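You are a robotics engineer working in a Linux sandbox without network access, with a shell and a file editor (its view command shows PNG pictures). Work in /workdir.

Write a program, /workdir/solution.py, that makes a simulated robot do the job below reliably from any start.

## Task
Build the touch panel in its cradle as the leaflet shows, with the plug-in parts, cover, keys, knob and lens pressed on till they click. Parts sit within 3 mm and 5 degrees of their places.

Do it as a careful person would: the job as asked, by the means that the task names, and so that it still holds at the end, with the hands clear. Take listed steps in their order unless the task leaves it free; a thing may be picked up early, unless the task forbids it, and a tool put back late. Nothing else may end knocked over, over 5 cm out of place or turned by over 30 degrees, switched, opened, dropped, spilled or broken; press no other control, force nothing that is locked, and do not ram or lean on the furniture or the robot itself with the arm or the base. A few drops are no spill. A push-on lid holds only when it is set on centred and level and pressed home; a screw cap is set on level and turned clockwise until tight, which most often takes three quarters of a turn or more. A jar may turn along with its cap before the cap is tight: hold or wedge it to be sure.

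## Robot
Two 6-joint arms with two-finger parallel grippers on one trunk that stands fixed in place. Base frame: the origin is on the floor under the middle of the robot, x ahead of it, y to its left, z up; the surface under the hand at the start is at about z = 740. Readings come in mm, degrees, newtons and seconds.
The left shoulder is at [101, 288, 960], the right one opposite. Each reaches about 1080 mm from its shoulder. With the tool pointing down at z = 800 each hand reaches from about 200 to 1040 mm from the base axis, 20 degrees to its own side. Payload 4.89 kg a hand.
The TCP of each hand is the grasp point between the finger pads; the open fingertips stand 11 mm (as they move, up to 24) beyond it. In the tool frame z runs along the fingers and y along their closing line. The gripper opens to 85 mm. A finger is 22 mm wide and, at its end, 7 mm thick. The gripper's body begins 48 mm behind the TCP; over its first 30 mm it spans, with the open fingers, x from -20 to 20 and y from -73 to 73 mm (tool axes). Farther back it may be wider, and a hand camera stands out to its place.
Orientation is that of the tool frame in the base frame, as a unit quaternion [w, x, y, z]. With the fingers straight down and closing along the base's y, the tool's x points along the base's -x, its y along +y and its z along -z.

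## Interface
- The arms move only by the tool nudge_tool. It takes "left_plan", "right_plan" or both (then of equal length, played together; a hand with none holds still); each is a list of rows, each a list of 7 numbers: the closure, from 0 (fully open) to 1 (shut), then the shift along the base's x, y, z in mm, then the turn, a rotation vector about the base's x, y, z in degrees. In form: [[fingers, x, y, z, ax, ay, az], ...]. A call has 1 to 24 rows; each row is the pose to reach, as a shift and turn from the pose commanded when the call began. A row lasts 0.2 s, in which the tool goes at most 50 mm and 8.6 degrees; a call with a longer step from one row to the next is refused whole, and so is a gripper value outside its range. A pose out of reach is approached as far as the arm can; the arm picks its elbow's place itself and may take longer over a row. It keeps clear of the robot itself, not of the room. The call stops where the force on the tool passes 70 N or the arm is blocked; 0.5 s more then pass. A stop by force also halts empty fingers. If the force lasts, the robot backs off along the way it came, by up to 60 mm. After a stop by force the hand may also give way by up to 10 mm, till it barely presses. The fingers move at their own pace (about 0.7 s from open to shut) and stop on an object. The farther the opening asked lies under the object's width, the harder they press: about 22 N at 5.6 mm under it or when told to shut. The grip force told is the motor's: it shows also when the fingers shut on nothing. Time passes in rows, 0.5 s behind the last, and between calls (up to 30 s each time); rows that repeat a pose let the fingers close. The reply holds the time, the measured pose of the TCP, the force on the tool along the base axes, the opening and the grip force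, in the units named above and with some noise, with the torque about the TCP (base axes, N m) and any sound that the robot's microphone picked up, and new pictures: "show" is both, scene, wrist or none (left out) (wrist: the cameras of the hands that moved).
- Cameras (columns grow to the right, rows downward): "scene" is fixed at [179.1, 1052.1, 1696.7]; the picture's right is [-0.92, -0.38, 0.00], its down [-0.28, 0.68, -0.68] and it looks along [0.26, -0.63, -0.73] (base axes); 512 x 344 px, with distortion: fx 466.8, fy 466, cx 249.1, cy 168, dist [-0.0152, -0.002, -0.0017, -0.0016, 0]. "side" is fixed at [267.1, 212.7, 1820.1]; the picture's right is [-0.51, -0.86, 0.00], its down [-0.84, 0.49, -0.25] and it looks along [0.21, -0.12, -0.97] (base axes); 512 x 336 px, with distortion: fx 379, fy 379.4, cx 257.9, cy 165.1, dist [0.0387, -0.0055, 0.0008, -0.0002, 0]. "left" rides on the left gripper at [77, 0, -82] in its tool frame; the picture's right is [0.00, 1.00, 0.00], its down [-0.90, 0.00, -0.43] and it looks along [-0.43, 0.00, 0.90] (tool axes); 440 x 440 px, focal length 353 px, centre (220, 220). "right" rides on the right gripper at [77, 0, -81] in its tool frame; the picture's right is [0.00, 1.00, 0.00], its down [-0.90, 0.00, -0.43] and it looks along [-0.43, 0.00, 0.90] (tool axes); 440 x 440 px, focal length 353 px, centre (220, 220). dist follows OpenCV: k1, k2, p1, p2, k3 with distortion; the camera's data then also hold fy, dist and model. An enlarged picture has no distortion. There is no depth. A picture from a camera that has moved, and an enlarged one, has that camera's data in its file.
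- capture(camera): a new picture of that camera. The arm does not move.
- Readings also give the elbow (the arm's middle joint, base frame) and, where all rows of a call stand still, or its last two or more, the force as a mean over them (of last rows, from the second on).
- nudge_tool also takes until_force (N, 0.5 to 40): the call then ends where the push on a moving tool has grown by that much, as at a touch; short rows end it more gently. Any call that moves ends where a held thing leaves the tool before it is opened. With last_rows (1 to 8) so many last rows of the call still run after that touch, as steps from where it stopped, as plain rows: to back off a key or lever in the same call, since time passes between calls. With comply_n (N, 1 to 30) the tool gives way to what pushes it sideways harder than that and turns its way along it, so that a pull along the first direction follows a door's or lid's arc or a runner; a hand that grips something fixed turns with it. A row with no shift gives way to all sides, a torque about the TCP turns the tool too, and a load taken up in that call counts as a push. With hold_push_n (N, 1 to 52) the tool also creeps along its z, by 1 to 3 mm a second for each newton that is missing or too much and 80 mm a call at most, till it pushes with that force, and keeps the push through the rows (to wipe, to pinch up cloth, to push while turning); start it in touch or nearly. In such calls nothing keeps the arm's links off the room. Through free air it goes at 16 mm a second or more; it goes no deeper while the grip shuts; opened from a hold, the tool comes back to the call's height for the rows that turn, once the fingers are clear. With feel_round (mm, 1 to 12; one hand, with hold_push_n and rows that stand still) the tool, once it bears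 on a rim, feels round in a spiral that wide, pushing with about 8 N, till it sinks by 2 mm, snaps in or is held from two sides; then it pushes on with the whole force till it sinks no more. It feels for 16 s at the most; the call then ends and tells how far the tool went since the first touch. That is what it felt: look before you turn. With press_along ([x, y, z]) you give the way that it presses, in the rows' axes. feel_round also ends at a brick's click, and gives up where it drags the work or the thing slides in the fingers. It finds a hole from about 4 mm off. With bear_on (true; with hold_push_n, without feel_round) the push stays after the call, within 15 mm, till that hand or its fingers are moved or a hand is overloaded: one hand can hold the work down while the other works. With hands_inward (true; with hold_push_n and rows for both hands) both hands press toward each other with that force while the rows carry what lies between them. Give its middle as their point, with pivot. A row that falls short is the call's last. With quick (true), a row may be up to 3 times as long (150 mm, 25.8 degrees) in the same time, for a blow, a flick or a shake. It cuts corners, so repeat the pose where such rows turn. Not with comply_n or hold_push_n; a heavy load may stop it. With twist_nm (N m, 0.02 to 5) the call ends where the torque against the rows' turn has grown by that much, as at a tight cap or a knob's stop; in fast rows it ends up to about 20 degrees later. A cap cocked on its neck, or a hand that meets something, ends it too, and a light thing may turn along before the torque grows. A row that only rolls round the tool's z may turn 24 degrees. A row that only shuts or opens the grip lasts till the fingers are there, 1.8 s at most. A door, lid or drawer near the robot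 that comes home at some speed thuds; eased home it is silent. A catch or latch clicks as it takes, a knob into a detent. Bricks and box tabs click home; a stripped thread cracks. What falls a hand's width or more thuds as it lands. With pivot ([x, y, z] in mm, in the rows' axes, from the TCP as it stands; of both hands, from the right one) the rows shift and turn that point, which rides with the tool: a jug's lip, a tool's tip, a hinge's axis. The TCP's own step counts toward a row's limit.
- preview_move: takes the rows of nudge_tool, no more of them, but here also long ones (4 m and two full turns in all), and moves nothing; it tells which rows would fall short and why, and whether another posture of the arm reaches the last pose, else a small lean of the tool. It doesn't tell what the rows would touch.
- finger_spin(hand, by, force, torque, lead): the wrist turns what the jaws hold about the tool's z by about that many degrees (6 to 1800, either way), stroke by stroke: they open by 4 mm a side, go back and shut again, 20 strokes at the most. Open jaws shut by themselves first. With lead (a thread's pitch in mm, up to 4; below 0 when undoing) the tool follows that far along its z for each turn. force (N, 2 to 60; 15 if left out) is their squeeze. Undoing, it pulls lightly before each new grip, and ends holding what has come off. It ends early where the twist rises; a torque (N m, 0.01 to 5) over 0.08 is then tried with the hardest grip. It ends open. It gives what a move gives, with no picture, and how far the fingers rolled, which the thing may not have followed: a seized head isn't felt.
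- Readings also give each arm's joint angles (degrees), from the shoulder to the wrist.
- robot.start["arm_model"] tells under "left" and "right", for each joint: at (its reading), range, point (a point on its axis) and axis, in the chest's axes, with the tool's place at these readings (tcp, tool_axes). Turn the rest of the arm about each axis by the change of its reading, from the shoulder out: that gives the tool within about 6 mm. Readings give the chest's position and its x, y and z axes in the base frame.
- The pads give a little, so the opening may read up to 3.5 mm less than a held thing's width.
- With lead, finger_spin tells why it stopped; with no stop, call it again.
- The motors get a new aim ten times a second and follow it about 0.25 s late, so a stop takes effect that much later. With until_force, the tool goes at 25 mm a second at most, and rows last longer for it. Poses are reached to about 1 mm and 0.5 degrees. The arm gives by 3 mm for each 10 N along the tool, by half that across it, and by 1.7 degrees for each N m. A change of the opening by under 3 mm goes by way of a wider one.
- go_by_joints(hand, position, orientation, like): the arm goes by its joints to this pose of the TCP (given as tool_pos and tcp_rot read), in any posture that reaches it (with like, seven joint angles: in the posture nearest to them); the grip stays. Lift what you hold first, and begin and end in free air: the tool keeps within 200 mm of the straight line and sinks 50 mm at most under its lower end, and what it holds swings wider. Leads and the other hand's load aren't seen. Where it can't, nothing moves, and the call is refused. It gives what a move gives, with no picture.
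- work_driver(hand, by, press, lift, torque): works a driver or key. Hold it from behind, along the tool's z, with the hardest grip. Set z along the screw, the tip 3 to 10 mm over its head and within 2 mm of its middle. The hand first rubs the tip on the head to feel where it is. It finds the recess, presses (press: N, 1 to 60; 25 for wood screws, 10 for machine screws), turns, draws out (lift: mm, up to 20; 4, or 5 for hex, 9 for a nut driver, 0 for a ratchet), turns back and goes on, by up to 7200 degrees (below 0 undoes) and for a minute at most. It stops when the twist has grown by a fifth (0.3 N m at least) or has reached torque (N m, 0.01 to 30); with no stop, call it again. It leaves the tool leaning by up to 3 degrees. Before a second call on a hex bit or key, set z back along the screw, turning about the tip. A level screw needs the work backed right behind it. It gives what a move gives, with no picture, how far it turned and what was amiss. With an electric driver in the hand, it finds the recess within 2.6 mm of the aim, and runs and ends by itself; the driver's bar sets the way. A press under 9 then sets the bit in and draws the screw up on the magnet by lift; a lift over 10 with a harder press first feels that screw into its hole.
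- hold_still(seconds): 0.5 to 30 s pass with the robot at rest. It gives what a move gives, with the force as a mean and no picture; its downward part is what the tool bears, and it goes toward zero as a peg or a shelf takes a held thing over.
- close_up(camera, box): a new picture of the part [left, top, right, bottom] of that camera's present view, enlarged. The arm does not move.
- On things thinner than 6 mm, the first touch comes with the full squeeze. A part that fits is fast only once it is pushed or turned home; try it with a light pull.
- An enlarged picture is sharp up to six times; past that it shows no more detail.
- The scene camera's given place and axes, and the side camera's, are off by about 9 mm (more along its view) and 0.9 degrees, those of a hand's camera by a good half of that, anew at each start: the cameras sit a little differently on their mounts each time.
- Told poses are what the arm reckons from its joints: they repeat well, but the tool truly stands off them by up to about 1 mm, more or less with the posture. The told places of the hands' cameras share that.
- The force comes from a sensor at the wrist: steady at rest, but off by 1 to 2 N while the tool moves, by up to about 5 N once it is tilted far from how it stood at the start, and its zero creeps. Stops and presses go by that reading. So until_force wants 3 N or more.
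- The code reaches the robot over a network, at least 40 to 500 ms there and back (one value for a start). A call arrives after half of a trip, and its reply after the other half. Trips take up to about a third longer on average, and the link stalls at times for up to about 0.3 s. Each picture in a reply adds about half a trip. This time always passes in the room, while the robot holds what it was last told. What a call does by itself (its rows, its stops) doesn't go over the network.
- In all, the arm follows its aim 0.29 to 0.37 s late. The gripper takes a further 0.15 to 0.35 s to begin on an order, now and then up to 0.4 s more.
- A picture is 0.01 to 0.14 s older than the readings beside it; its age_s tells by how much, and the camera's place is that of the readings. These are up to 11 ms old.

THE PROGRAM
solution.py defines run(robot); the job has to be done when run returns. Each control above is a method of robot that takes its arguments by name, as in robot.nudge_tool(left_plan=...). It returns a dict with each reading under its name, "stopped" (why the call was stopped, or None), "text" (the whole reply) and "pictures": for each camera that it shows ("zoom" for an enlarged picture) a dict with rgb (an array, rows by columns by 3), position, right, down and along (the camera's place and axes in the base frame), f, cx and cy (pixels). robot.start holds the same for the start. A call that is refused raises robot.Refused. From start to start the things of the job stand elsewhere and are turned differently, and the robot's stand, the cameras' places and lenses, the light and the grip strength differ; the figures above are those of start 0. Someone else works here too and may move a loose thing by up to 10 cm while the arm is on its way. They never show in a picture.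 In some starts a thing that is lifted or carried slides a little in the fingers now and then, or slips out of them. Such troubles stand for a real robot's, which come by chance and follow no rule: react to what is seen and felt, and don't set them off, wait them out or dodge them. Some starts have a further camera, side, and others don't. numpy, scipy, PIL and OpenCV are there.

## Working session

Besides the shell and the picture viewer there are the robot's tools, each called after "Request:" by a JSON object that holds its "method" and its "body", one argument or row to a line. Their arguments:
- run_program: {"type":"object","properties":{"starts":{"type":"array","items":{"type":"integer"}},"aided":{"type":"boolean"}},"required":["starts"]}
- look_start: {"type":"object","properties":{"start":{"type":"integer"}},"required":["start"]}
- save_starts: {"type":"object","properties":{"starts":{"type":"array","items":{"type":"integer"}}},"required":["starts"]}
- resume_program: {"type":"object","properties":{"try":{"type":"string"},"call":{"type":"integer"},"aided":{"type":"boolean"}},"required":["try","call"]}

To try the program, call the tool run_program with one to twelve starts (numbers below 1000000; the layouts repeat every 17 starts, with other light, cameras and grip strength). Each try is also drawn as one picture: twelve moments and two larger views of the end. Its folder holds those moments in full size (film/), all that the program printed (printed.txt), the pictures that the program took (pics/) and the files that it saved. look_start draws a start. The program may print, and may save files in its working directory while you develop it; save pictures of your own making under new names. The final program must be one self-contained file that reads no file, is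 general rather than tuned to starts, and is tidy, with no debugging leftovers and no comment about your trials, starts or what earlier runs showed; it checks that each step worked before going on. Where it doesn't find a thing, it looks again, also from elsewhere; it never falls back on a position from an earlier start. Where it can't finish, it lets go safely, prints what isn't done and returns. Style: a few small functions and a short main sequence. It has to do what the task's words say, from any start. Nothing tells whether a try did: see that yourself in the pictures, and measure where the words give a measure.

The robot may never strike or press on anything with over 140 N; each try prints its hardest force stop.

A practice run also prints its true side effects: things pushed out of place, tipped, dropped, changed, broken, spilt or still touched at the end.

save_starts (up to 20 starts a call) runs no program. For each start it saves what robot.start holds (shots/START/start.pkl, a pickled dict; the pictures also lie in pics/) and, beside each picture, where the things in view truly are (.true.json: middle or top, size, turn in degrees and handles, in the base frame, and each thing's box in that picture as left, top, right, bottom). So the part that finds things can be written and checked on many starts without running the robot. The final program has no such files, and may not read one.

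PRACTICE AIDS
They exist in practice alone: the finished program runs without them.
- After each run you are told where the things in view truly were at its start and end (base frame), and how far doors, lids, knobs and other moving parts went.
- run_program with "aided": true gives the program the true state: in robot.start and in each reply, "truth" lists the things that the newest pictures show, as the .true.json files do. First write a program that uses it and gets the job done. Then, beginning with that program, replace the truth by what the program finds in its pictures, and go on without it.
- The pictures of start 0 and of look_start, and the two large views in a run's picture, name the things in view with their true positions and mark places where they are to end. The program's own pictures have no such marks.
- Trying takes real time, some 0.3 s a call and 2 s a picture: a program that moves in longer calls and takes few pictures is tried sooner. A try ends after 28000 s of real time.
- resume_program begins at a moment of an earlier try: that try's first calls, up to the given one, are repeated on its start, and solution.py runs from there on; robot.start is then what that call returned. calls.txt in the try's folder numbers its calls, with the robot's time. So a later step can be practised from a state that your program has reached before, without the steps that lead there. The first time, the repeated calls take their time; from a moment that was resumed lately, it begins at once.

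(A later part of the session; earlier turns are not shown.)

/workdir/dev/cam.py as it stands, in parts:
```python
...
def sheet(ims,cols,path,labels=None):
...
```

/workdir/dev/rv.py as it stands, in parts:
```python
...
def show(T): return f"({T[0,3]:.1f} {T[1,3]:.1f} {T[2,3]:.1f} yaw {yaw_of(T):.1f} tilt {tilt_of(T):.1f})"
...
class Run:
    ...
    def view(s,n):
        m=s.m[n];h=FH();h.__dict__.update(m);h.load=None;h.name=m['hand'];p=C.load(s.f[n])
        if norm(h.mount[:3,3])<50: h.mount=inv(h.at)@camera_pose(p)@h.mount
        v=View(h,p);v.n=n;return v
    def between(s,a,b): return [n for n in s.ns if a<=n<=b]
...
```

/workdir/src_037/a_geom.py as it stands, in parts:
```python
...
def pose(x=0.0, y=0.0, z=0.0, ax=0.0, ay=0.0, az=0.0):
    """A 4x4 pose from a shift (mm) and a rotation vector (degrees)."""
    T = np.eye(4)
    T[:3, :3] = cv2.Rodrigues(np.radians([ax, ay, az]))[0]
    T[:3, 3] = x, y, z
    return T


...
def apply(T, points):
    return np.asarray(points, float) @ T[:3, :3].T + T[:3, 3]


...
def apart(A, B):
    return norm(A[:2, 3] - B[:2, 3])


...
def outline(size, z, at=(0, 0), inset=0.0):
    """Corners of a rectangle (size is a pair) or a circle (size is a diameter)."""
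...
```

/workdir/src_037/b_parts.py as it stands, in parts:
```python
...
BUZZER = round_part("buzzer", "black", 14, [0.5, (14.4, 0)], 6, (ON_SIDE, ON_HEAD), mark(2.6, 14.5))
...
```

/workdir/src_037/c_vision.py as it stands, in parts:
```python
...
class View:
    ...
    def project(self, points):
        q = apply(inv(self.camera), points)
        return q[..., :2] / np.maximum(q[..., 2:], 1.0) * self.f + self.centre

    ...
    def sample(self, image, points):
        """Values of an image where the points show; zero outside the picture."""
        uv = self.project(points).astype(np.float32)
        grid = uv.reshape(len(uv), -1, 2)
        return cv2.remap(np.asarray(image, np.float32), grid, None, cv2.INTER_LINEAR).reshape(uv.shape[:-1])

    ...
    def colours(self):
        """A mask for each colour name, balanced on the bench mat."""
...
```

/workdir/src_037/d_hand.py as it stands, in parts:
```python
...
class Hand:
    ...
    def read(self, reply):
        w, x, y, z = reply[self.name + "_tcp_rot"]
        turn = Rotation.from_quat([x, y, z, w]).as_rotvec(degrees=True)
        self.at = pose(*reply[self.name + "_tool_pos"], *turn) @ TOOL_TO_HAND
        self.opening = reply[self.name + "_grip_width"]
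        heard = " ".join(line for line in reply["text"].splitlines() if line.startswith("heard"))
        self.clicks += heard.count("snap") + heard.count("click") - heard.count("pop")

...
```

Request:
{"method": "run_program", "body": {
  "starts": [383,369,409,347,399,303,386,408,379,420]
}}

```text
start 383: the program ran to its end; ended at 1188 s after 736 calls; force stops 0; side effects: none; picture: runs/037_start383/film.png
truly, at the start (base frame, mm): back shell middle [672.0, 389.0, 761.0], turned -94.0 degrees; circuit board middle [537.0, 387.0, 747.0], turned -88.0 degrees; spacer middle [408.0, 284.0, 751.0], turned 148.0 degrees; spacer middle [412.0, 179.0, 751.0], turned 146.0 degrees; spacer middle [591.0, -33.0, 751.0], turned -19.0 degrees; spacer middle [461.0, 179.0, 751.0], turned -119.0 degrees; display carrier middle [518.0, -89.0, 746.0], turned -91.0 degrees; display module middle [681.0, 553.0, 751.0], turned -3.0 degrees; cover glass middle [715.0, -280.0, 746.0], turned 11.0 degrees; relay middle [453.0, 329.0, 748.0], turned -75.0 degrees; relay middle [489.0, 139.0, 748.0], turned -168.0 degrees; terminal block middle [393.0, 346.0, 748.0], turned 171.0 degrees; buzzer middle [560.0, -276.0, 747.0], turned -176.0 degrees; front cover middle [689.0, -74.0, 768.0], turned -94.0 degrees; green key cap middle [552.0, -318.0, 748.0], turned 82.0 degrees; yellow key cap middle [579.0, -217.0, 748.0], turned 103.0 degrees
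truly, at the end (base frame, mm): back shell middle [610.0, 150.0, 771.0], turned -90.0 degrees; circuit board middle [611.0, 150.0, 767.0], turned -90.0 degrees; spacer middle [569.0, 221.0, 773.0], turned 87.0 degrees; spacer middle [653.0, 222.0, 773.0], turned 25.0 degrees; display carrier middle [610.0, 149.0, 790.0], turned -90.0 degrees; display module middle [625.0, 161.0, 790.0], turned -90.0 degrees; cover glass middle [625.0, 161.0, 795.0], turned 90.0 degrees; relay middle [592.0, 194.0, 770.0], turned -90.0 degrees; relay middle [630.0, 194.0, 770.0], turned 90.0 degrees; terminal block middle [591.0, 104.0, 770.0], turned 90.0 degrees; buzzer middle [629.0, 104.0, 769.0], turned -176.0 degrees; front cover middle [610.0, 150.0, 786.0], turned -90.0 degrees; green key cap middle [577.0, 204.0, 804.0], turned 180.0 degrees; yellow key cap middle [577.0, 174.0, 804.0], turned 90.0 degrees; blue key cap middle [577.0, 144.0, 804.0], turned -90.0 degrees; red key cap middle [577.0, 114.0, 804.0], turned 90.0 degrees
The touch panel is built.
[191] SETBACK it slipped in the fingers
[192] LOST relay (487.7 139.9 809.3 yaw 11.4 tilt 0.2) 0.0
[735] RESULT 0 0
[736] real 961 cpu 174 MB 293

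start 369: the program ran to its end; ended at 1117 s after 844 calls; force stops 0; side effects: none; picture: runs/037_start369/film.png
truly, at the start (base frame, mm): back shell middle [526.0, 301.0, 761.0], turned -83.0 degrees; circuit board middle [388.0, 283.0, 747.0], turned -94.0 degrees; spacer middle [312.0, -69.0, 751.0], turned -134.0 degrees; spacer middle [277.0, 220.0, 751.0], turned 127.0 degrees; spacer middle [593.0, 77.0, 751.0], turned 155.0 degrees; display carrier middle [366.0, -191.0, 746.0], turned -89.0 degrees; display module middle [490.0, 450.0, 751.0], turned 0.0 degrees; cover glass middle [529.0, -346.0, 749.0], turned -1.0 degrees; relay middle [312.0, 14.0, 748.0], turned -152.0 degrees; relay middle [239.0, -181.0, 748.0], turned 57.0 degrees; terminal block middle [292.0, 65.0, 748.0], turned -130.0 degrees; buzzer middle [601.0, -9.0, 747.0], turned -21.0 degrees; front cover middle [511.0, -204.0, 768.0], turned -98.0 degrees; green key cap middle [323.0, -304.0, 748.0], turned 99.0 degrees; yellow key cap middle [249.0, -315.0, 748.0], turned -58.0 degrees; blue key cap middle [310.0, -394.0, 748.0], turned -66.0 degrees
truly, at the end (base frame, mm): back shell middle [460.0, 50.0, 771.0], turned -90.0 degrees; circuit board middle [461.0, 49.0, 767.0], turned -90.0 degrees; spacer middle [503.0, -22.0, 773.0], turned -134.0 degrees; spacer middle [418.0, 122.0, 773.0], turned 127.0 degrees; spacer middle [503.0, 122.0, 773.0], turned 156.0 degrees; display carrier middle [461.0, 50.0, 790.0], turned -90.0 degrees; display module middle [475.0, 62.0, 790.0], turned -90.0 degrees; cover glass middle [475.0, 62.0, 795.0], turned 90.0 degrees; relay middle [442.0, 93.0, 770.0], turned -91.0 degrees; relay middle [480.0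, 93.0, 770.0], turned 90.0 degrees; terminal block middle [442.0, 3.0, 770.0], turned 90.0 degrees; buzzer middle [480.0, 3.0, 769.0], turned -66.0 degrees; front cover middle [460.0, 50.0, 786.0], turned -90.0 degrees; green key cap middle [427.0, 104.0, 804.0], turned -180.0 degrees; yellow key cap middle [427.0, 74.0, 804.0], turned 180.0 degrees; blue key cap middle [427.0, 44.0, 804.0], turned 0.0 degrees
The touch panel is built.
[264] SETBACK it doesn't lie there any more
[402] SETBACK it slipped in the fingers
[403] LOST display module (489.2 449.6 817.6 yaw 0.1 tilt 0.3) 42.4
[688] SETBACK no grasp of it is in reach
[843] RESULT 0 0
[844] real 926 cpu 116 MB 319

start 409: the program ran to its end; ended at 2584 s after 1362 calls; force stops 0; side effects: none; picture: runs/037_start409/film.png
truly, at the start (base frame, mm): back shell middle [703.0, 249.0, 761.0], turned -113.0 degrees; circuit board middle [515.0, 222.0, 747.0], turned -83.0 degrees; spacer middle [590.0, -242.0, 751.0], turned -37.0 degrees; spacer middle [455.0, 13.0, 751.0], turned -98.0 degrees; spacer middle [722.0, 96.0, 751.0], turned -63.0 degrees; spacer middle [469.0, 71.0, 751.0], turned -177.0 degrees; display carrier middle [431.0, -438.0, 746.0], turned 87.0 degrees; display module middle [641.0, 405.0, 751.0], turned -5.0 degrees; cover glass middle [726.0, -398.0, 746.0], turned -5.0 degrees; relay middle [604.0, 125.0, 748.0], turned -6.0 degrees; relay middle [409.0, 184.0, 748.0], turned 122.0 degrees; terminal block middle [541.0, -253.0, 748.0], turned 174.0 degrees; buzzer middle [480.0, -320.0, 747.0], turned 96.0 degrees; front cover middle [689.0, -222.0, 768.0], turned -79.0 degrees; green key cap middle [415.0, 37.0, 748.0], turned -179.0 degrees; yellow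 key cap middle [500.0, -171.0, 748.0], turned 85.0 degrees
truly, at the end (base frame, mm): back shell middle [610.0, 1.0, 771.0], turned -90.0 degrees; circuit board middle [610.0, 1.0, 767.0], turned -90.0 degrees; spacer middle [653.0, 73.0, 773.0], turned -36.0 degrees; spacer middle [568.0, -71.0, 773.0], turned -100.0 degrees; spacer middle [569.0, 73.0, 773.0], turned -177.0 degrees; display carrier middle [611.0, 1.0, 790.0], turned -90.0 degrees; display module middle [625.0, 13.0, 790.0], turned -90.0 degrees; cover glass middle [625.0, 12.0, 795.0], turned -90.0 degrees; relay middle [591.0, 45.0, 770.0], turned 90.0 degrees; relay middle [629.0, 45.0, 770.0], turned 90.0 degrees; terminal block middle [591.0, -45.0, 770.0], turned -90.0 degrees; buzzer middle [629.0, -45.0, 769.0], turned 155.0 degrees; front cover middle [610.0, 1.0, 786.0], turned -90.0 degrees; green key cap middle [577.0, 55.0, 804.0], turned -180.0 degrees; yellow key cap middle [577.0, 25.0, 804.0], turned 90.0 degrees; blue key cap middle [578.0, -5.0, 804.0], turned 90.0 degrees
The touch panel is built.
[615] SETBACK something is in the way of the fingers
[637] SETBACK something is in the way of the fingers
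[658] SETBACK the fingers didn't close on it
[680] SETBACK something is in the way of the fingers
[701] SETBACK something is in the way of the fingers
[930] SETBACK it doesn't lie there any more
[1102] SETBACK it slipped in the fingers
[1103] LOST cover glass (696.8 -280.2 821.9 yaw -157.9 tilt 3.5) 42.0
[1214] SETBACK it slipped in the fingers
[1215] LOST yellow key cap (501.0 -172.1 825.6 yaw 85.0 tilt 0.4) 3.1
[1361] RESULT 0 0
[1362] real 2050 cpu 606 MB 360

start 347: the program ran to its end; ended at 1044 s after 646 calls; force stops 0; side effects: none; picture: runs/037_start347/film.png
truly, at the start (base frame, mm): back shell middle [615.0, 361.0, 761.0], turned -93.0 degrees; circuit board middle [474.0, 373.0, 747.0], turned 84.0 degrees; spacer middle [392.0, 80.0, 751.0], turned 139.0 degrees; spacer middle [683.0, 160.0, 751.0], turned -89.0 degrees; spacer middle [450.0, -244.0, 751.0], turned -100.0 degrees; spacer middle [704.0, -56.0, 751.0], turned -129.0 degrees; display carrier middle [476.0, -132.0, 746.0], turned -87.0 degrees; display module middle [591.0, 505.0, 751.0], turned 1.0 degrees; cover glass middle [612.0, -308.0, 749.0], turned -1.0 degrees; relay middle [444.0, 530.0, 748.0], turned 165.0 degrees; relay middle [582.0, 236.0, 748.0], turned -9.0 degrees; terminal block middle [344.0, 272.0, 748.0], turned 114.0 degrees; buzzer middle [681.0, 114.0, 747.0], turned -33.0 degrees; front cover middle [620.0, -135.0, 768.0], turned -90.0 degrees; green key cap middle [390.0, -6.0, 748.0], turned -31.0 degrees; yellow key cap middle [545.0, -18.0, 748.0], turned -84.0 degrees
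truly, at the end (base frame, mm): back shell middle [560.0, 100.0, 771.0], turned -90.0 degrees; circuit board middle [560.0, 100.0, 767.0], turned -90.0 degrees; spacer middle [519.0, 27.0, 773.0], turned 139.0 degrees; spacer middle [603.0, 28.0, 773.0], turned -133.0 degrees; spacer middle [602.0, 172.0, 773.0], turned -146.0 degrees; spacer middle [518.0, 172.0, 773.0], turned -127.0 degrees; display carrier middle [560.0, 100.0, 790.0], turned -90.0 degrees; display module middle [575.0, 112.0, 790.0], turned -90.0 degrees; cover glass middle [574.0, 112.0, 795.0], turned 90.0 degrees; relay middle [541.0, 144.0, 770.0], turned 90.0 degrees; relay middle [579.0, 144.0, 770.0], turned -89.0 degrees; terminal block middle [541.0, 54.0, 770.0], turned -90.0 degrees; buzzer middle [579.0, 54.0, 769.0], turned 42.0 degrees; front cover middle [560.0, 100.0, 786.0], turned -90.0 degrees; green key cap middle [527.0, 154.0, 804.0], turned -90.0 degrees; yellow key cap middle [527.0, 124.0, 804.0], turned -90.0 degrees
The touch panel is built.
[99] SETBACK it doesn't lie there any more
[645] RESULT 0 0
[646] real 848 cpu 106 MB 286

start 399: the program ran to its end; ended at 1181 s after 729 calls; force stops 0; side effects: none; picture: runs/037_start399/film.png
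truly, at the start (base frame, mm): back shell middle [627.0, 366.0, 761.0], turned -89.0 degrees; circuit board middle [470.0, 487.0, 747.0], turned -54.0 degrees; spacer middle [370.0, -44.0, 751.0], turned 108.0 degrees; spacer middle [741.0, 220.0, 751.0], turned 139.0 degrees; spacer middle [478.0, 145.0, 751.0], turned 8.0 degrees; spacer middle [762.0, 123.0, 751.0], turned 145.0 degrees; display carrier middle [551.0, -98.0, 746.0], turned -78.0 degrees; display module middle [658.0, 598.0, 743.0], turned -10.0 degrees; cover glass middle [569.0, -254.0, 747.0], turned -17.0 degrees; relay middle [447.0, 140.0, 748.0], turned 79.0 degrees; relay middle [401.0, 232.0, 748.0], turned -128.0 degrees; terminal block middle [603.0, 18.0, 748.0], turned 173.0 degrees; buzzer middle [499.0, 99.0, 747.0], turned 75.0 degrees; front cover middle [712.0, -92.0, 768.0], turned -100.0 degrees; green key cap middle [453.0, 73.0, 748.0], turned -162.0 degrees; yellow key cap middle [478.0, -255.0, 748.0], turned -148.0 degrees
truly, at the end (base frame, mm): back shell middle [610.0, 150.0, 771.0], turned -90.0 degrees; circuit board middle [610.0, 149.0, 767.0], turned -90.0 degrees; spacer middle [567.0, 221.0, 773.0], turned -70.0 degrees; spacer middle [652.0, 222.0, 773.0], turned 139.0 degrees; spacer middle [652.0, 78.0, 773.0], turned 23.0 degrees; display carrier middle [610.0, 150.0, 790.0], turned -90.0 degrees; display module middle [624.0, 162.0, 790.0], turned -90.0 degrees; cover glass middle [624.0, 162.0, 795.0], turned 90.0 degrees; relay middle [591.0, 193.0, 770.0], turned 90.0 degrees; relay middle [629.0, 193.0, 770.0], turned -90.0 degrees; terminal block middle [591.0, 103.0, 770.0], turned 90.0 degrees; buzzer middle [629.0, 103.0, 769.0], turned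 45.0 degrees; front cover middle [610.0, 150.0, 786.0], turned -90.0 degrees; green key cap middle [577.0, 204.0, 804.0], turned 90.0 degrees; yellow key cap middle [577.0, 174.0, 804.0], turned -90.0 degrees; blue key cap middle [577.0, 144.0, 804.0], turned 180.0 degrees
The touch panel is built.
[81] SETBACK it slipped in the fingers
[82] LOST back shell (625.8 365.7 768.4 yaw 89.8 tilt 0.5) 0.0
[400] SETBACK something is in the way of the fingers
[728] RESULT 0 0
[729] real 975 cpu 147 MB 330

start 303: the program ran to its end; ended at 1005 s after 660 calls; force stops 0; side effects: none; picture: runs/037_start303/film.png
truly, at the start (base frame, mm): back shell middle [734.0, 360.0, 761.0], turned -92.0 degrees; circuit board middle [585.0, 323.0, 747.0], turned 104.0 degrees; spacer middle [806.0, 13.0, 751.0], turned -163.0 degrees; spacer middle [806.0, 89.0, 751.0], turned 59.0 degrees; spacer middle [473.0, 152.0, 751.0], turned 165.0 degrees; spacer middle [802.0, 141.0, 751.0], turned -129.0 degrees; display carrier middle [528.0, -353.0, 746.0], turned 1.0 degrees; display module middle [755.0, 531.0, 749.0], turned 9.0 degrees; cover glass middle [780.0, -270.0, 746.0], turned -11.0 degrees; relay middle [541.0, 483.0, 748.0], turned -47.0 degrees; relay middle [445.0, 243.0, 748.0], turned 126.0 degrees; terminal block middle [451.0, 44.0, 748.0], turned -60.0 degrees; buzzer middle [442.0, 337.0, 747.0], turned -177.0 degrees; front cover middle [625.0, -104.0, 768.0], turned -179.0 degrees; green key cap middle [541.0, 93.0, 748.0], turned 63.0 degrees; yellow key cap middle [543.0, 42.0, 748.0], turned 163.0 degrees
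truly, at the end (base frame, mm): back shell middle [660.0, 100.0, 771.0], turned -90.0 degrees; circuit board middle [661.0, 99.0, 767.0], turned -90.0 degrees; spacer middle [618.0, 172.0, 773.0], turned -151.0 degrees; display carrier middle [660.0, 100.0, 790.0], turned -90.0 degrees; display module middle [674.0, 112.0, 790.0], turned -90.0 degrees; cover glass middle [675.0, 112.0, 795.0], turned 90.0 degrees; relay middle [680.0, 143.0, 770.0], turned -90.0 degrees; relay middle [642.0, 143.0, 770.0], turned 90.0 degrees; terminal block middle [642.0, 53.0, 770.0], turned -90.0 degrees; buzzer middle [680.0, 53.0, 769.0], turned 107.0 degrees; front cover middle [660.0, 100.0, 786.0], turned -90.0 degrees; green key cap middle [627.0, 154.0, 804.0], turned 0.0 degrees; yellow key cap middle [627.0, 124.0, 804.0], turned 90.0 degrees; blue key cap middle [627.0, 94.0, 804.0], turned -90.0 degrees; red key cap middle [627.0, 64.0, 804.0], turned -90.0 degrees; rotary knob middle [674.0, 36.0, 811.0], turned 166.0 degrees
The touch panel is built.
[659] RESULT 0 0
[660] real 867 cpu 127 MB 288

start 386: the program ran to its end; ended at 1291 s after 895 calls; force stops 0; side effects: none; picture: runs/037_start386/film.png
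truly, at the start (base frame, mm): back shell middle [526.0, 301.0, 761.0], turned -83.0 degrees; circuit board middle [388.0, 283.0, 747.0], turned -94.0 degrees; spacer middle [318.0, 416.0, 751.0], turned -80.0 degrees; spacer middle [312.0, -69.0, 751.0], turned -134.0 degrees; spacer middle [277.0, 220.0, 751.0], turned 127.0 degrees; spacer middle [592.0, 77.0, 751.0], turned 155.0 degrees; display carrier middle [366.0, -191.0, 746.0], turned -89.0 degrees; display module middle [490.0, 450.0, 751.0], turned 0.0 degrees; cover glass middle [529.0, -346.0, 749.0], turned -1.0 degrees; relay middle [312.0, 14.0, 748.0], turned -152.0 degrees; relay middle [240.0, -181.0, 748.0], turned 57.0 degrees; terminal block middle [292.0, 65.0, 748.0], turned -130.0 degrees; buzzer middle [601.0, -9.0, 747.0], turned -21.0 degrees; front cover middle [511.0, -204.0, 768.0], turned -98.0 degrees; green key cap middle [323.0, -303.0, 748.0], turned 100.0 degrees; yellow key cap middle [249.0, -315.0, 748.0], turned -58.0 degrees
truly, at the end (base frame, mm): back shell middle [460.0, 50.0, 771.0], turned -90.0 degrees; circuit board middle [460.0, 49.0, 767.0], turned -90.0 degrees; spacer middle [418.0, -22.0, 773.0], turned -34.0 degrees; spacer middle [417.0, 122.0, 773.0], turned -73.0 degrees; spacer middle [502.0, -23.0, 773.0], turned 125.0 degrees; spacer middle [502.0, 122.0, 773.0], turned 156.0 degrees; display carrier middle [460.0, 49.0, 790.0], turned -90.0 degrees; display module middle [474.0, 61.0, 790.0], turned -90.0 degrees; cover glass middle [474.0, 61.0, 795.0], turned 90.0 degrees; relay middle [479.0, 93.0, 770.0], turned -90.0 degrees; relay middle [441.0, 93.0, 770.0], turned 90.0 degrees; terminal block middle [441.0, 3.0, 770.0], turned 90.0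 degrees; buzzer middle [479.0, 3.0, 769.0], turned -65.0 degrees; front cover middle [460.0, 50.0, 786.0], turned -90.0 degrees; green key cap middle [427.0, 104.0, 804.0], turned -179.0 degrees; yellow key cap middle [427.0, 74.0, 804.0], turned 180.0 degrees
The touch panel is built.
[381] SETBACK the right hand didn't get there (fell short)
[424] SETBACK it doesn't lie there any more
[735] SETBACK no grasp of it is in reach
[894] RESULT 0 0
[895] real 1052 cpu 154 MB 343

start 408: the program ran to its end; ended at 1033 s after 632 calls; force stops 0; side effects: none; picture: runs/037_start408/film.png
truly, at the start (base frame, mm): back shell middle [631.0, 321.0, 761.0], turned -94.0 degrees; circuit board middle [440.0, 458.0, 747.0], turned -168.0 degrees; spacer middle [660.0, 136.0, 751.0], turned -57.0 degrees; spacer middle [408.0, 201.0, 751.0], turned 101.0 degrees; spacer middle [526.0, 268.0, 751.0], turned 121.0 degrees; spacer middle [351.0, 249.0, 751.0], turned 116.0 degrees; display carrier middle [503.0, -107.0, 746.0], turned 89.0 degrees; display module middle [673.0, 490.0, 748.0], turned -12.0 degrees; cover glass middle [565.0, -329.0, 748.0], turned 32.0 degrees; relay middle [333.0, 429.0, 748.0], turned 86.0 degrees; relay middle [454.0, 268.0, 748.0], turned 173.0 degrees; terminal block middle [342.0, -185.0, 748.0], turned 98.0 degrees; buzzer middle [508.0, 331.0, 747.0], turned -95.0 degrees; front cover middle [644.0, -150.0, 768.0], turned -89.0 degrees; green key cap middle [404.0, 47.0, 748.0], turned -8.0 degrees; yellow key cap middle [475.0, -226.0, 748.0], turned -93.0 degrees
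truly, at the end (base frame, mm): back shell middle [560.0, 100.0, 771.0], turned -90.0 degrees; circuit board middle [561.0, 100.0, 767.0], turned -90.0 degrees; spacer middle [603.0, 172.0, 773.0], turned -12.0 degrees; spacer middle [519.0, 28.0, 773.0], turned 86.0 degrees; spacer middle [603.0, 28.0, 773.0], turned 152.0 degrees; spacer middle [519.0, 172.0, 773.0], turned 23.0 degrees; display carrier middle [561.0, 100.0, 790.0], turned -90.0 degrees; display module middle [575.0, 112.0, 790.0], turned -90.0 degrees; cover glass middle [575.0, 111.0, 795.0], turned 90.0 degrees; relay middle [542.0, 144.0, 770.0], turned -90.0 degrees; relay middle [580.0, 144.0, 770.0], turned -90.0 degrees; terminal block middle [542.0, 54.0, 770.0], turned 90.0 degrees; buzzer middle [580.0, 54.0, 769.0], turned -96.0 degrees; front cover middle [560.0, 100.0, 786.0], turned -90.0 degrees; green key cap middle [527.0, 154.0, 804.0], turned -90.0 degrees; yellow key cap middle [527.0, 124.0, 804.0], turned 0.0 degrees
The touch panel is built.
[631] RESULT 0 0
[632] real 843 cpu 107 MB 285

start 379: the program ran to its end; ended at 1116 s after 685 calls; force stops 0; side effects: none; picture: runs/037_start379/film.png
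truly, at the start (base frame, mm): back shell middle [760.0, 283.0, 761.0], turned -95.0 degrees; circuit board middle [630.0, 285.0, 747.0], turned -90.0 degrees; spacer middle [538.0, 121.0, 751.0], turned -84.0 degrees; spacer middle [496.0, 212.0, 751.0], turned 27.0 degrees; spacer middle [507.0, 345.0, 751.0], turned 147.0 degrees; spacer middle [668.0, -311.0, 751.0], turned 130.0 degrees; display carrier middle [616.0, -159.0, 746.0], turned -91.0 degrees; display module middle [747.0, 443.0, 751.0], turned -6.0 degrees; cover glass middle [745.0, -388.0, 747.0], turned 24.0 degrees; relay middle [474.0, -103.0, 748.0], turned 117.0 degrees; relay middle [531.0, 44.0, 748.0], turned 95.0 degrees; terminal block middle [838.0, 153.0, 748.0], turned -148.0 degrees; buzzer middle [535.0, 218.0, 747.0], turned 144.0 degrees; front cover middle [846.0, -251.0, 768.0], turned -178.0 degrees; green key cap middle [543.0, 169.0, 748.0], turned -173.0 degrees; yellow key cap middle [507.0, -305.0, 748.0], turned -103.0 degrees
truly, at the end (base frame, mm): back shell middle [710.0, 50.0, 771.0], turned -90.0 degrees; circuit board middle [711.0, 50.0, 767.0], turned -90.0 degrees; spacer middle [669.0, -22.0, 773.0], turned -100.0 degrees; spacer middle [668.0, 122.0, 773.0], turned 87.0 degrees; spacer middle [753.0, 122.0, 773.0], turned -167.0 degrees; spacer middle [752.0, -21.0, 773.0], turned 129.0 degrees; display carrier middle [711.0, 51.0, 790.0], turned -90.0 degrees; display module middle [725.0, 63.0, 790.0], turned -90.0 degrees; cover glass middle [725.0, 63.0, 795.0], turned 90.0 degrees; relay middle [730.0, 94.0, 770.0], turned -89.0 degrees; relay middle [692.0, 94.0, 770.0], turned 90.0 degrees; terminal block middle [692.0, 4.0, 770.0], turned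 90.0 degrees; buzzer middle [730.0, 4.0, 769.0], turned 148.0 degrees; front cover middle [710.0, 50.0, 786.0], turned -90.0 degrees; green key cap middle [677.0, 104.0, 804.0], turned -180.0 degrees; blue key cap middle [677.0, 44.0, 804.0], turned -90.0 degrees
The touch panel is built.
[129] SETBACK it doesn't lie there any more
[373] SETBACK it slipped in the fingers
[374] LOST display carrier (616.4 -157.8 751.5 yaw -90.6 tilt 0.2) 1.6
[684] RESULT 0 0
[685] real 896 cpu 118 MB 297

start 420: the program ran to its end; ended at 1305 s after 810 calls; force stops 0; side effects: none; picture: runs/037_start420/film.png
truly, at the start (base frame, mm): back shell middle [526.0, 301.0, 761.0], turned -83.0 degrees; circuit board middle [388.0, 283.0, 747.0], turned -94.0 degrees; spacer middle [318.0, 416.0, 751.0], turned -80.0 degrees; spacer middle [312.0, -69.0, 751.0], turned -134.0 degrees; spacer middle [277.0, 220.0, 751.0], turned 127.0 degrees; spacer middle [593.0, 77.0, 751.0], turned 155.0 degrees; display carrier middle [366.0, -191.0, 746.0], turned -89.0 degrees; display module middle [490.0, 450.0, 751.0], turned 0.0 degrees; cover glass middle [529.0, -346.0, 749.0], turned -1.0 degrees; relay middle [312.0, 14.0, 748.0], turned -152.0 degrees; relay middle [239.0, -181.0, 748.0], turned 57.0 degrees; terminal block middle [292.0, 65.0, 748.0], turned -130.0 degrees; buzzer middle [601.0, -9.0, 747.0], turned -21.0 degrees; front cover middle [511.0, -204.0, 768.0], turned -98.0 degrees; green key cap middle [323.0, -304.0, 748.0], turned 99.0 degrees; yellow key cap middle [249.0, -315.0, 748.0], turned -58.0 degrees
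truly, at the end (base frame, mm): back shell middle [460.0, 50.0, 771.0], turned -90.0 degrees; circuit board middle [460.0, 49.0, 767.0], turned -90.0 degrees; spacer middle [418.0, -22.0, 773.0], turned -35.0 degrees; spacer middle [502.0, -22.0, 773.0], turned -179.0 degrees; spacer middle [418.0, 122.0, 773.0], turned 125.0 degrees; spacer middle [503.0, 122.0, 773.0], turned 157.0 degrees; display carrier middle [460.0, 50.0, 790.0], turned -90.0 degrees; display module middle [474.0, 62.0, 790.0], turned -90.0 degrees; cover glass middle [474.0, 61.0, 795.0], turned 90.0 degrees; relay middle [441.0, 93.0, 770.0], turned -90.0 degrees; relay middle [479.0, 93.0, 770.0], turned 91.0 degrees; terminal block middle [441.0, 3.0, 770.0], turned 90.0 degrees; buzzer middle [479.0, 3.0, 769.0], turned -66.0 degrees; front cover middle [460.0, 50.0, 786.0], turned -90.0 degrees; green key cap middle [427.0, 104.0, 804.0], turned 90.0 degrees; yellow key cap middle [427.0, 74.0, 804.0], turned -180.0 degrees
The touch panel is built.
[650] SETBACK no grasp of it is in reach
[809] RESULT 0 0
[810] real 1064 cpu 150 MB 345
```

```bash
cd /workdir && grep -E "=====" runs/037_start409/log.txt | tr '\n' ' ' | sed 's/===== //g'; echo; awk '/===== cover glass/{p=1} /===== front/{p=0} p' runs/037_start409/log.txt | grep -v -E "poses|leads|hover|held|>>|search" | cut -c1-125 | head -90
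```

```text
[67 98s] back shell [96 146s] circuit board [124 183s] buzzer [807 1729s] terminal block [836 1774s] relay [865 1820s] relay [893 1853s] spacer [921 1896s] spacer [959 1947s] spacer [985 1978s] spacer [1012 2016s] display carrier [1040 2062s] display module [1079 2132s] cover glass [1146 2256s] front cover [1175 2295s] green key cap [1202 2335s] yellow key cap [1251 2420s] blue key cap [1278 2459s] red key cap [1305 2496s] lens [1334 2537s] knob 
[1079 2132s] ===== cover glass
[1083 2146s] inspect cover glass [(0.74, [727.5, -399.5])]
[1092 2159s] study cover glass 0.87 (726.6 -398.6 744.6 yaw 175.2 tilt 5.1) -0.1
[1093 2159s] grasp right 0.42 (728.2 -398.8 763.5 yaw -4.8 tilt 5.1) (625.3 12.7 812.8 yaw 90.3 tilt 0.1) 54 0
[1097 2176s] gripped 54.0 54 [ 0.49 -0.3   0.11 -0.24 -0.12  0.32]
[1098 2176s] ref [-0.13  0.38 -0.02 -0.03  0.    0.29] 0.72
[1102 2181s] SETBACK it slipped in the fingers
[1103 2183s] LOST cover glass (696.8 -280.2 821.9 yaw -157.9 tilt 3.5) 42.0
[1109 2188s] inspect cover glass [(0.49, [728.2, -377.2]), (0.24, [731.5, -274.8]), (0.19, [663.3, -236.9])]
[1118 2203s] study cover glass 0.7 (727.8 -377.8 740.4 yaw 152.8 tilt 5.2) -2.7
[1119 2203s] grasp right 1.46 (728.7 -376.3 762.4 yaw 152.8 tilt 5.2) (625.2 12.7 813.3 yaw 90.3 tilt 0.1) 54 0
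[1122 2217s] touch [-0.5  0.3  0.9 -0.1  0.3  0. ]
[1124 2220s] gripped 54.0 54 [-0.59 -0.03 -1.27 -0.1   0.38  0.04]
[1125 2220s] ref [-0.7  -0.41  0.04 -0.   -0.02 -0.25] 0.57
[1132 2229s] host [-0.31 -0.83 -0.16 -0.    0.    0.02] 0.81 402
[1133 2231s] settled [-0.07 -0.29  8.5   0.08  0.24 -0.18]
[1134 2234s] down 5 [-0.07 -0.09 -3.1   0.16  0.16 -0.18] 0
[1140 2246s] rub from -0.0
[1142 2252s] rub to -0.2
[1146 2256s] CHECK cover glass [-0.04 -0.46 -0.11  0.41 -0.7   0.15] 0.54 0.54
```

```bash
cd /workdir && grep -B7 -A12 "no grasp" runs/037_start420/log.txt | grep -v -E "poses|leads|held" | cut -c1-140 | head -24; grep -B5 -A3 "get there" runs/037_start386/log.txt | cut -c1-140 | head -10
```

```text
[531 963s] down 5 [-0.31 -0.61  0.8   0.1  -0.13  0.05] 1
[537 970s] CHECK green key cap [ 0.8  -0.56  0.73 -0.04 -0.05  0.05] 0.91 0.91
[537 970s] ===== yellow key cap
[558 989s] inspect yellow key cap [(0.62, [248.9, -315.8])]
[599 1014s] study yellow key cap 0.96 (249.1 -315.9 739.7 yaw 32.2 tilt 0.0) -0.4
[650 1041s] SETBACK no grasp of it is in reach
[658 1068s] inspect yellow key cap [(0.89, [249.6, -315.6])]
[659 1068s] grasp right 7.25 (253.3 -313.2 773.7 yaw -147.8 tilt 12.0) (427.6 69.9 829.1 yaw 90.4 tilt 12.1) 16 0
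[663 1077s] hover [ 0.46  0.33 -0.02  0.   -0.   -0.04] 0.98 0.98
[665 1083s] gripped 15.9 16 [ 0.6  -0.04  0.27  0.06  0.19 -0.07]
[666 1083s] ref [-0.52  0.35  0.11  0.01  0.    0.04] 0.84
[674 1098s] host [ 0.51  0.02  0.    0.    0.   -0.01] 0.9 59
[678 1104s] settled [-0.44 -0.06 11.01  0.12 -0.17 -0.  ]
[679 1107s]    >> heard: snap
[679 1107s] down 5 [-0.14 -0.36  1.31  0.2  -0.07 -0.15] 1
[361 571s] study spacer 0.45 (274.7 283.3 746.7 yaw 104.9 tilt 95.9) -1.3
[374 594s] inspect spacer [(0.91, [317.4, 416.2]), (0.91, [317.4, 416.2])]
[379 594s] grasp right 3.05 (320.6 413.1 777.8 yaw -45.0 tilt 12.0) (422.2 -21.9 799.5 yaw 0.2 tilt 12.0) 12 4
[380 598s]    >> right hand out of reach, approached as far as the arm can: row 3 (row 3: the arm would meet the other arm; short by 2.0 mm 
[381 599s]    >> right hand out of reach, approached as far as the arm can: row 1 (row 1: the arm would meet the other arm; short by 7.0 mm 
[381 599s] SETBACK the right hand didn't get there (fell short)
[391 606s] inspect spacer [(0.91, [317.9, 415.8]), (0.46, [316.4, 413.0])]
[396 606s] grasp right 3.05 (321.0 412.7 777.8 yaw -45.0 tilt 12.0) (422.2 -21.9 799.5 yaw 0.2 tilt 12.0) 12 4
[398 611s] hover [-0.11  0.36  0.03 -0.    0.    0.  ] 0.97 0.97
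```

```bash
cd /workdir && awk '/===== buzzer/{p=1} /===== terminal/{p=0} p' runs/037_start409/log.txt | grep -v -E "poses|leads|hover|held|>>|search|\] ref" | sed -E 's/ [0-9]+s\]/]/; s/buzzer //' | cut -c1-100 | head -130
```

```text
[124] ===== buzzer
[128] inspect [(0.94, [480.8, -320.4])]
[129] grasp right 0.57 (480.8 -320.4 770.7 yaw -90.0 tilt 0.0) (629.2 -45.6 792.3 yaw 0.0 tilt 0.1) 
[133] gripped 13.9 14 [ 0.29  0.66  0.07  0.57  0.08 -0.16]
[138] SETBACK it slipped in the fingers
[139] LOST (606.6 -87.2 809.7 yaw -13.2 tilt 0.4) 1.9
[151] study 0.64 (594.1 -112.1 757.3 yaw -161.8 tilt 92.3) 9.4
[173] study 0.11 (760.7 59.4 815.6 yaw 165.1 tilt 95.2) 67.3
[183] study 0.56 (640.1 6.8 763.8 yaw 94.8 tilt 98.6) 14.3
[193] study 0.31 (789.9 -71.7 756.1 yaw 168.2 tilt 91.7) 8.3
[203] study 0.29 (428.7 -95.3 754.9 yaw 24.3 tilt 178.8) 0.0
[213] study 0.3 (419.1 -95.6 755.2 yaw 20.7 tilt 179.1) 0.3
[223] study 0.38 (591.9 -108.1 752.0 yaw 26.3 tilt 23.7) 9.3
[233] study 0.17 (721.1 -137.0 822.7 yaw -61.4 tilt 88.6) 75.3
[243] study 0.12 (724.2 -201.3 824.6 yaw 10.4 tilt 88.9) 77.2
[254] study 0.11 (727.7 155.4 829.8 yaw 172.4 tilt 85.3) 82.9
[264] study 0.32 (600.8 383.2 751.7 yaw 86.0 tilt 88.3) 4.8
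[274] study 0.19 (637.4 417.8 748.7 yaw 82.5 tilt 88.5) 1.7
[284] study 0.07 (735.0 -222.0 827.1 yaw -76.5 tilt 87.9) 79.8
[295] study 0.0 (626.9 204.2 826.6 yaw -17.0 tilt 0.0) 86.6
[327] study 0.62 (594.3 -112.0 757.2 yaw -161.5 tilt 92.3) 9.2
[349] study 0.24 (816.0 81.9 794.7 yaw -36.1 tilt 87.0) 47.7
[359] study 0.31 (807.7 -67.2 745.6 yaw 2.3 tilt 0.0) 5.2
[369] study 0.34 (813.7 -189.6 751.2 yaw 87.3 tilt 89.6) 3.8
[379] study 0.41 (583.5 -1.2 762.0 yaw -88.4 tilt 95.1) 13.4
[389] study 0.29 (832.0 -215.8 748.5 yaw -88.7 tilt 90.9) 0.9
[399] study 0.63 (594.1 -112.1 757.0 yaw -164.8 tilt 91.3) 9.3
[410] study 0.35 (600.7 383.2 752.4 yaw 85.3 tilt 88.8) 5.5
[420] study 0.24 (601.1 415.4 755.9 yaw 85.9 tilt 89.0) 8.9
[430] study 0.17 (608.0 418.0 748.4 yaw 127.5 tilt 88.8) 1.4
[440] study 0.44 (660.4 -92.2 749.4 yaw 33.1 tilt 103.5) -1.1
[450] study 0.23 (696.5 -377.1 750.0 yaw 171.6 tilt 89.8) 2.6
[460] study 0.2 (691.7 406.7 768.1 yaw 176.4 tilt 81.8) 21.3
[470] study 0.14 (723.1 -177.2 794.3 yaw -170.7 tilt 87.3) 47.0
[501] study 0.64 (594.2 -112.0 756.8 yaw -77.1 tilt 91.4) 9.1
[521] study 0.29 (829.2 -73.9 749.2 yaw -174.3 tilt 91.7) 1.4
[531] study 0.13 (719.4 -237.0 792.8 yaw 68.6 tilt 91.7) 45.0
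[541] study 0.3 (428.9 -94.8 755.6 yaw -6.3 tilt 178.6) 0.7
[551] study 0.37 (841.8 -85.7 752.8 yaw 88.0 tilt 87.7) 5.4
[562] study 0.37 (673.2 85.3 747.1 yaw -99.4 tilt 93.9) -0.9
[572] study 0.64 (593.8 -112.1 757.3 yaw 82.9 tilt 89.8) 9.9
[576] grasp right 32.28 (593.3 -87.4 784.5 yaw -68.2 tilt 37.4) (545.1 -167.1 764.9 yaw -60.0 tilt 5
[580] grasp right 12.07 (594.4 -115.3 778.0 yaw 101.7 tilt 35.2) (467.4 30.1 768.1 yaw 71.7 tilt 35.
[585] gripped 13.7 14 [-0.21 -0.44 -0.04 -0.    0.08 -0.19]
[606] study 0.94 (468.6 32.6 747.4 yaw -108.2 tilt 91.1) -0.2
[610] grasp right 0.51 (477.5 59.1 763.5 yaw 71.5 tilt 56.1) (510.4 168.4 768.0 yaw 60.0 tilt 35.0) 
[614] touch [-0.2 -0.3 -9.9 -0.   0.1  0.1]
[615] SETBACK something is in the way of the fingers
[628] study 0.95 (468.3 32.5 747.0 yaw -109.0 tilt 90.6) -0.5
[632] grasp right 2.59 (474.6 59.8 767.8 yaw 50.1 tilt 56.9) (490.0 143.5 768.0 yaw 60.0 tilt 35.0) 
[636] touch [-0.   0.2 -8.1  0.   0.2 -0.3]
[637] SETBACK something is in the way of the fingers
[649] study 0.92 (468.4 32.5 747.1 yaw -107.9 tilt 91.0) -0.6
[653] grasp right 2.69 (480.3 58.0 767.7 yaw 92.2 tilt 57.3) (486.2 145.8 767.9 yaw 60.0 tilt 35.0) 
[656] touch [ 0.2  0.7 -0.9  0.1  0.   0.1]
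[658] gripped 1.6 14 [ 0.28  0.7  -2.03  0.04  0.13 -0.1 ]
[658] SETBACK the fingers didn't close on it
[671] study 0.84 (472.7 16.6 747.1 yaw 151.3 tilt 89.7) -0.3
[675] grasp right 4.31 (451.4 28.4 767.0 yaw -29.1 tilt 34.7) (462.4 -6.6 764.8 yaw 60.0 tilt 55.0) 
[679] touch [  0.1   0.5 -20.1  -0.2   0.    0.3]
[680] SETBACK something is in the way of the fingers
[692] study 0.79 (472.6 16.6 747.1 yaw -28.8 tilt 90.1) -0.3
[696] grasp right 7.26 (451.3 28.5 767.0 yaw -29.3 tilt 35.1) (459.6 76.4 764.8 yaw 30.0 tilt 55.0) 
[700] touch [  0.3   0.2 -19.7  -0.1  -0.1   0.2]
[701] SETBACK something is in the way of the fingers
[713] study 0.84 (472.7 16.6 747.0 yaw 150.7 tilt 89.9) -0.4
[717] grasp right 10.32 (451.3 28.4 767.0 yaw -28.9 tilt 34.9) (462.4 -6.5 764.8 yaw 60.0 tilt 55.0)
[721] grasp right 1.06 (469.1 24.9 767.9 yaw 61.1 tilt 15.0) (503.4 144.8 767.9 yaw 61.1 tilt 15.0) 
[725] touch [-0.  -0.1  1.6  0.3 -0.2 -0.2]
[727] gripped 15.1 14.4 [-0.34 -0.11  0.73  0.32 -0.23 -0.18]
[747] study 0.94 (507.6 136.3 747.1 yaw 151.8 tilt 89.6) -0.3
[751] grasp right 1.15 (486.2 147.7 767.0 yaw -28.1 tilt 34.6) (537.3 239.4 764.8 yaw -60.0 tilt 55.
[756] touch [-0.  -0.3  0.4  0.1 -0.3 -0.1]
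[758] gripped 13.7 14 [-0.2  -0.28 -0.5   0.14 -0.41 -0.06]
[781] study 0.94 (527.2 255.2 740.7 yaw -47.0 tilt 0.0) 0.7
[782] grasp left 0.04 (527.2 255.2 770.3 yaw -2.0 tilt 0.0) (628.4 -45.5 791.9 yaw 0.2 tilt 0.1) 14 
[788] gripped 13.9 14 [ 0.86 -0.07  0.46  0.12  0.34 -0.05]
[796] host [ 0.42  0.08  0.01  0.    0.   -0.  ] 0.95 66
[800] settled [-0.42  0.78 10.26 -0.38  0.16 -0.04]
[801] down 5 [-0.32  0.28  0.16 -0.26  0.16  0.08] 1
[807] CHECK [-0.61  0.71  0.95  0.02  0.48  0.  ] 0.95 0.94
```

```bash
cd /workdir && cat > /tmp/a.py <<'P'
exec(open('/workdir/dev/rv.py').read().split("if __name__")[0])
r=Run('037_start409');ns=r.between(573,582);print(ns)
v=r.view(ns[-2] if ns[-1]==582 else ns[-1]);kind=BUZZER;near=pose(510,0,740)
rings = np.concatenate([outline(2 * q, 0) for q in np.geomspace(6, kind.radius + 70, 14)])
spots = [pose(x, y) @ near for x, y in product(range(-150, 151, 10), repeat=2)]
merit = v.sample(v.colours["bench"], np.array([apply(P, rings) for P in spots])).mean(1);raw=merit.copy()
merit -= [apart(P, near) / 3000 for P in spots]
chosen=[];im=v.rgb.copy()
for i in np.argsort(-merit):
    if len(chosen) < 4 and all(apart(spots[i], P) > 45 for P in chosen):
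        chosen.append(spots[i]);print(show(spots[i]),merit[i].round(3),raw[i].round(3));cv2.circle(im,tuple(v.project(spots[i][:3,3]).astype(int).tolist()),4,(255,0,255),1)
C.sheet([im]+[r.view(n).rgb for n in (r.between(600,606)[-1],r.between(665,671)[-1])],3,'view/s.png')
P
python3 /tmp/a.py
```

```text
[575, 579]
(450.0 -20.0 740.0 yaw 0.0 tilt 0.0) 0.951 0.972
(470.0 130.0 740.0 yaw 0.0 tilt 0.0) 0.943 0.988
(480.0 20.0 740.0 yaw 0.0 tilt 0.0) 0.924 0.936
(430.0 100.0 740.0 yaw 0.0 tilt 0.0) 0.924 0.966
```

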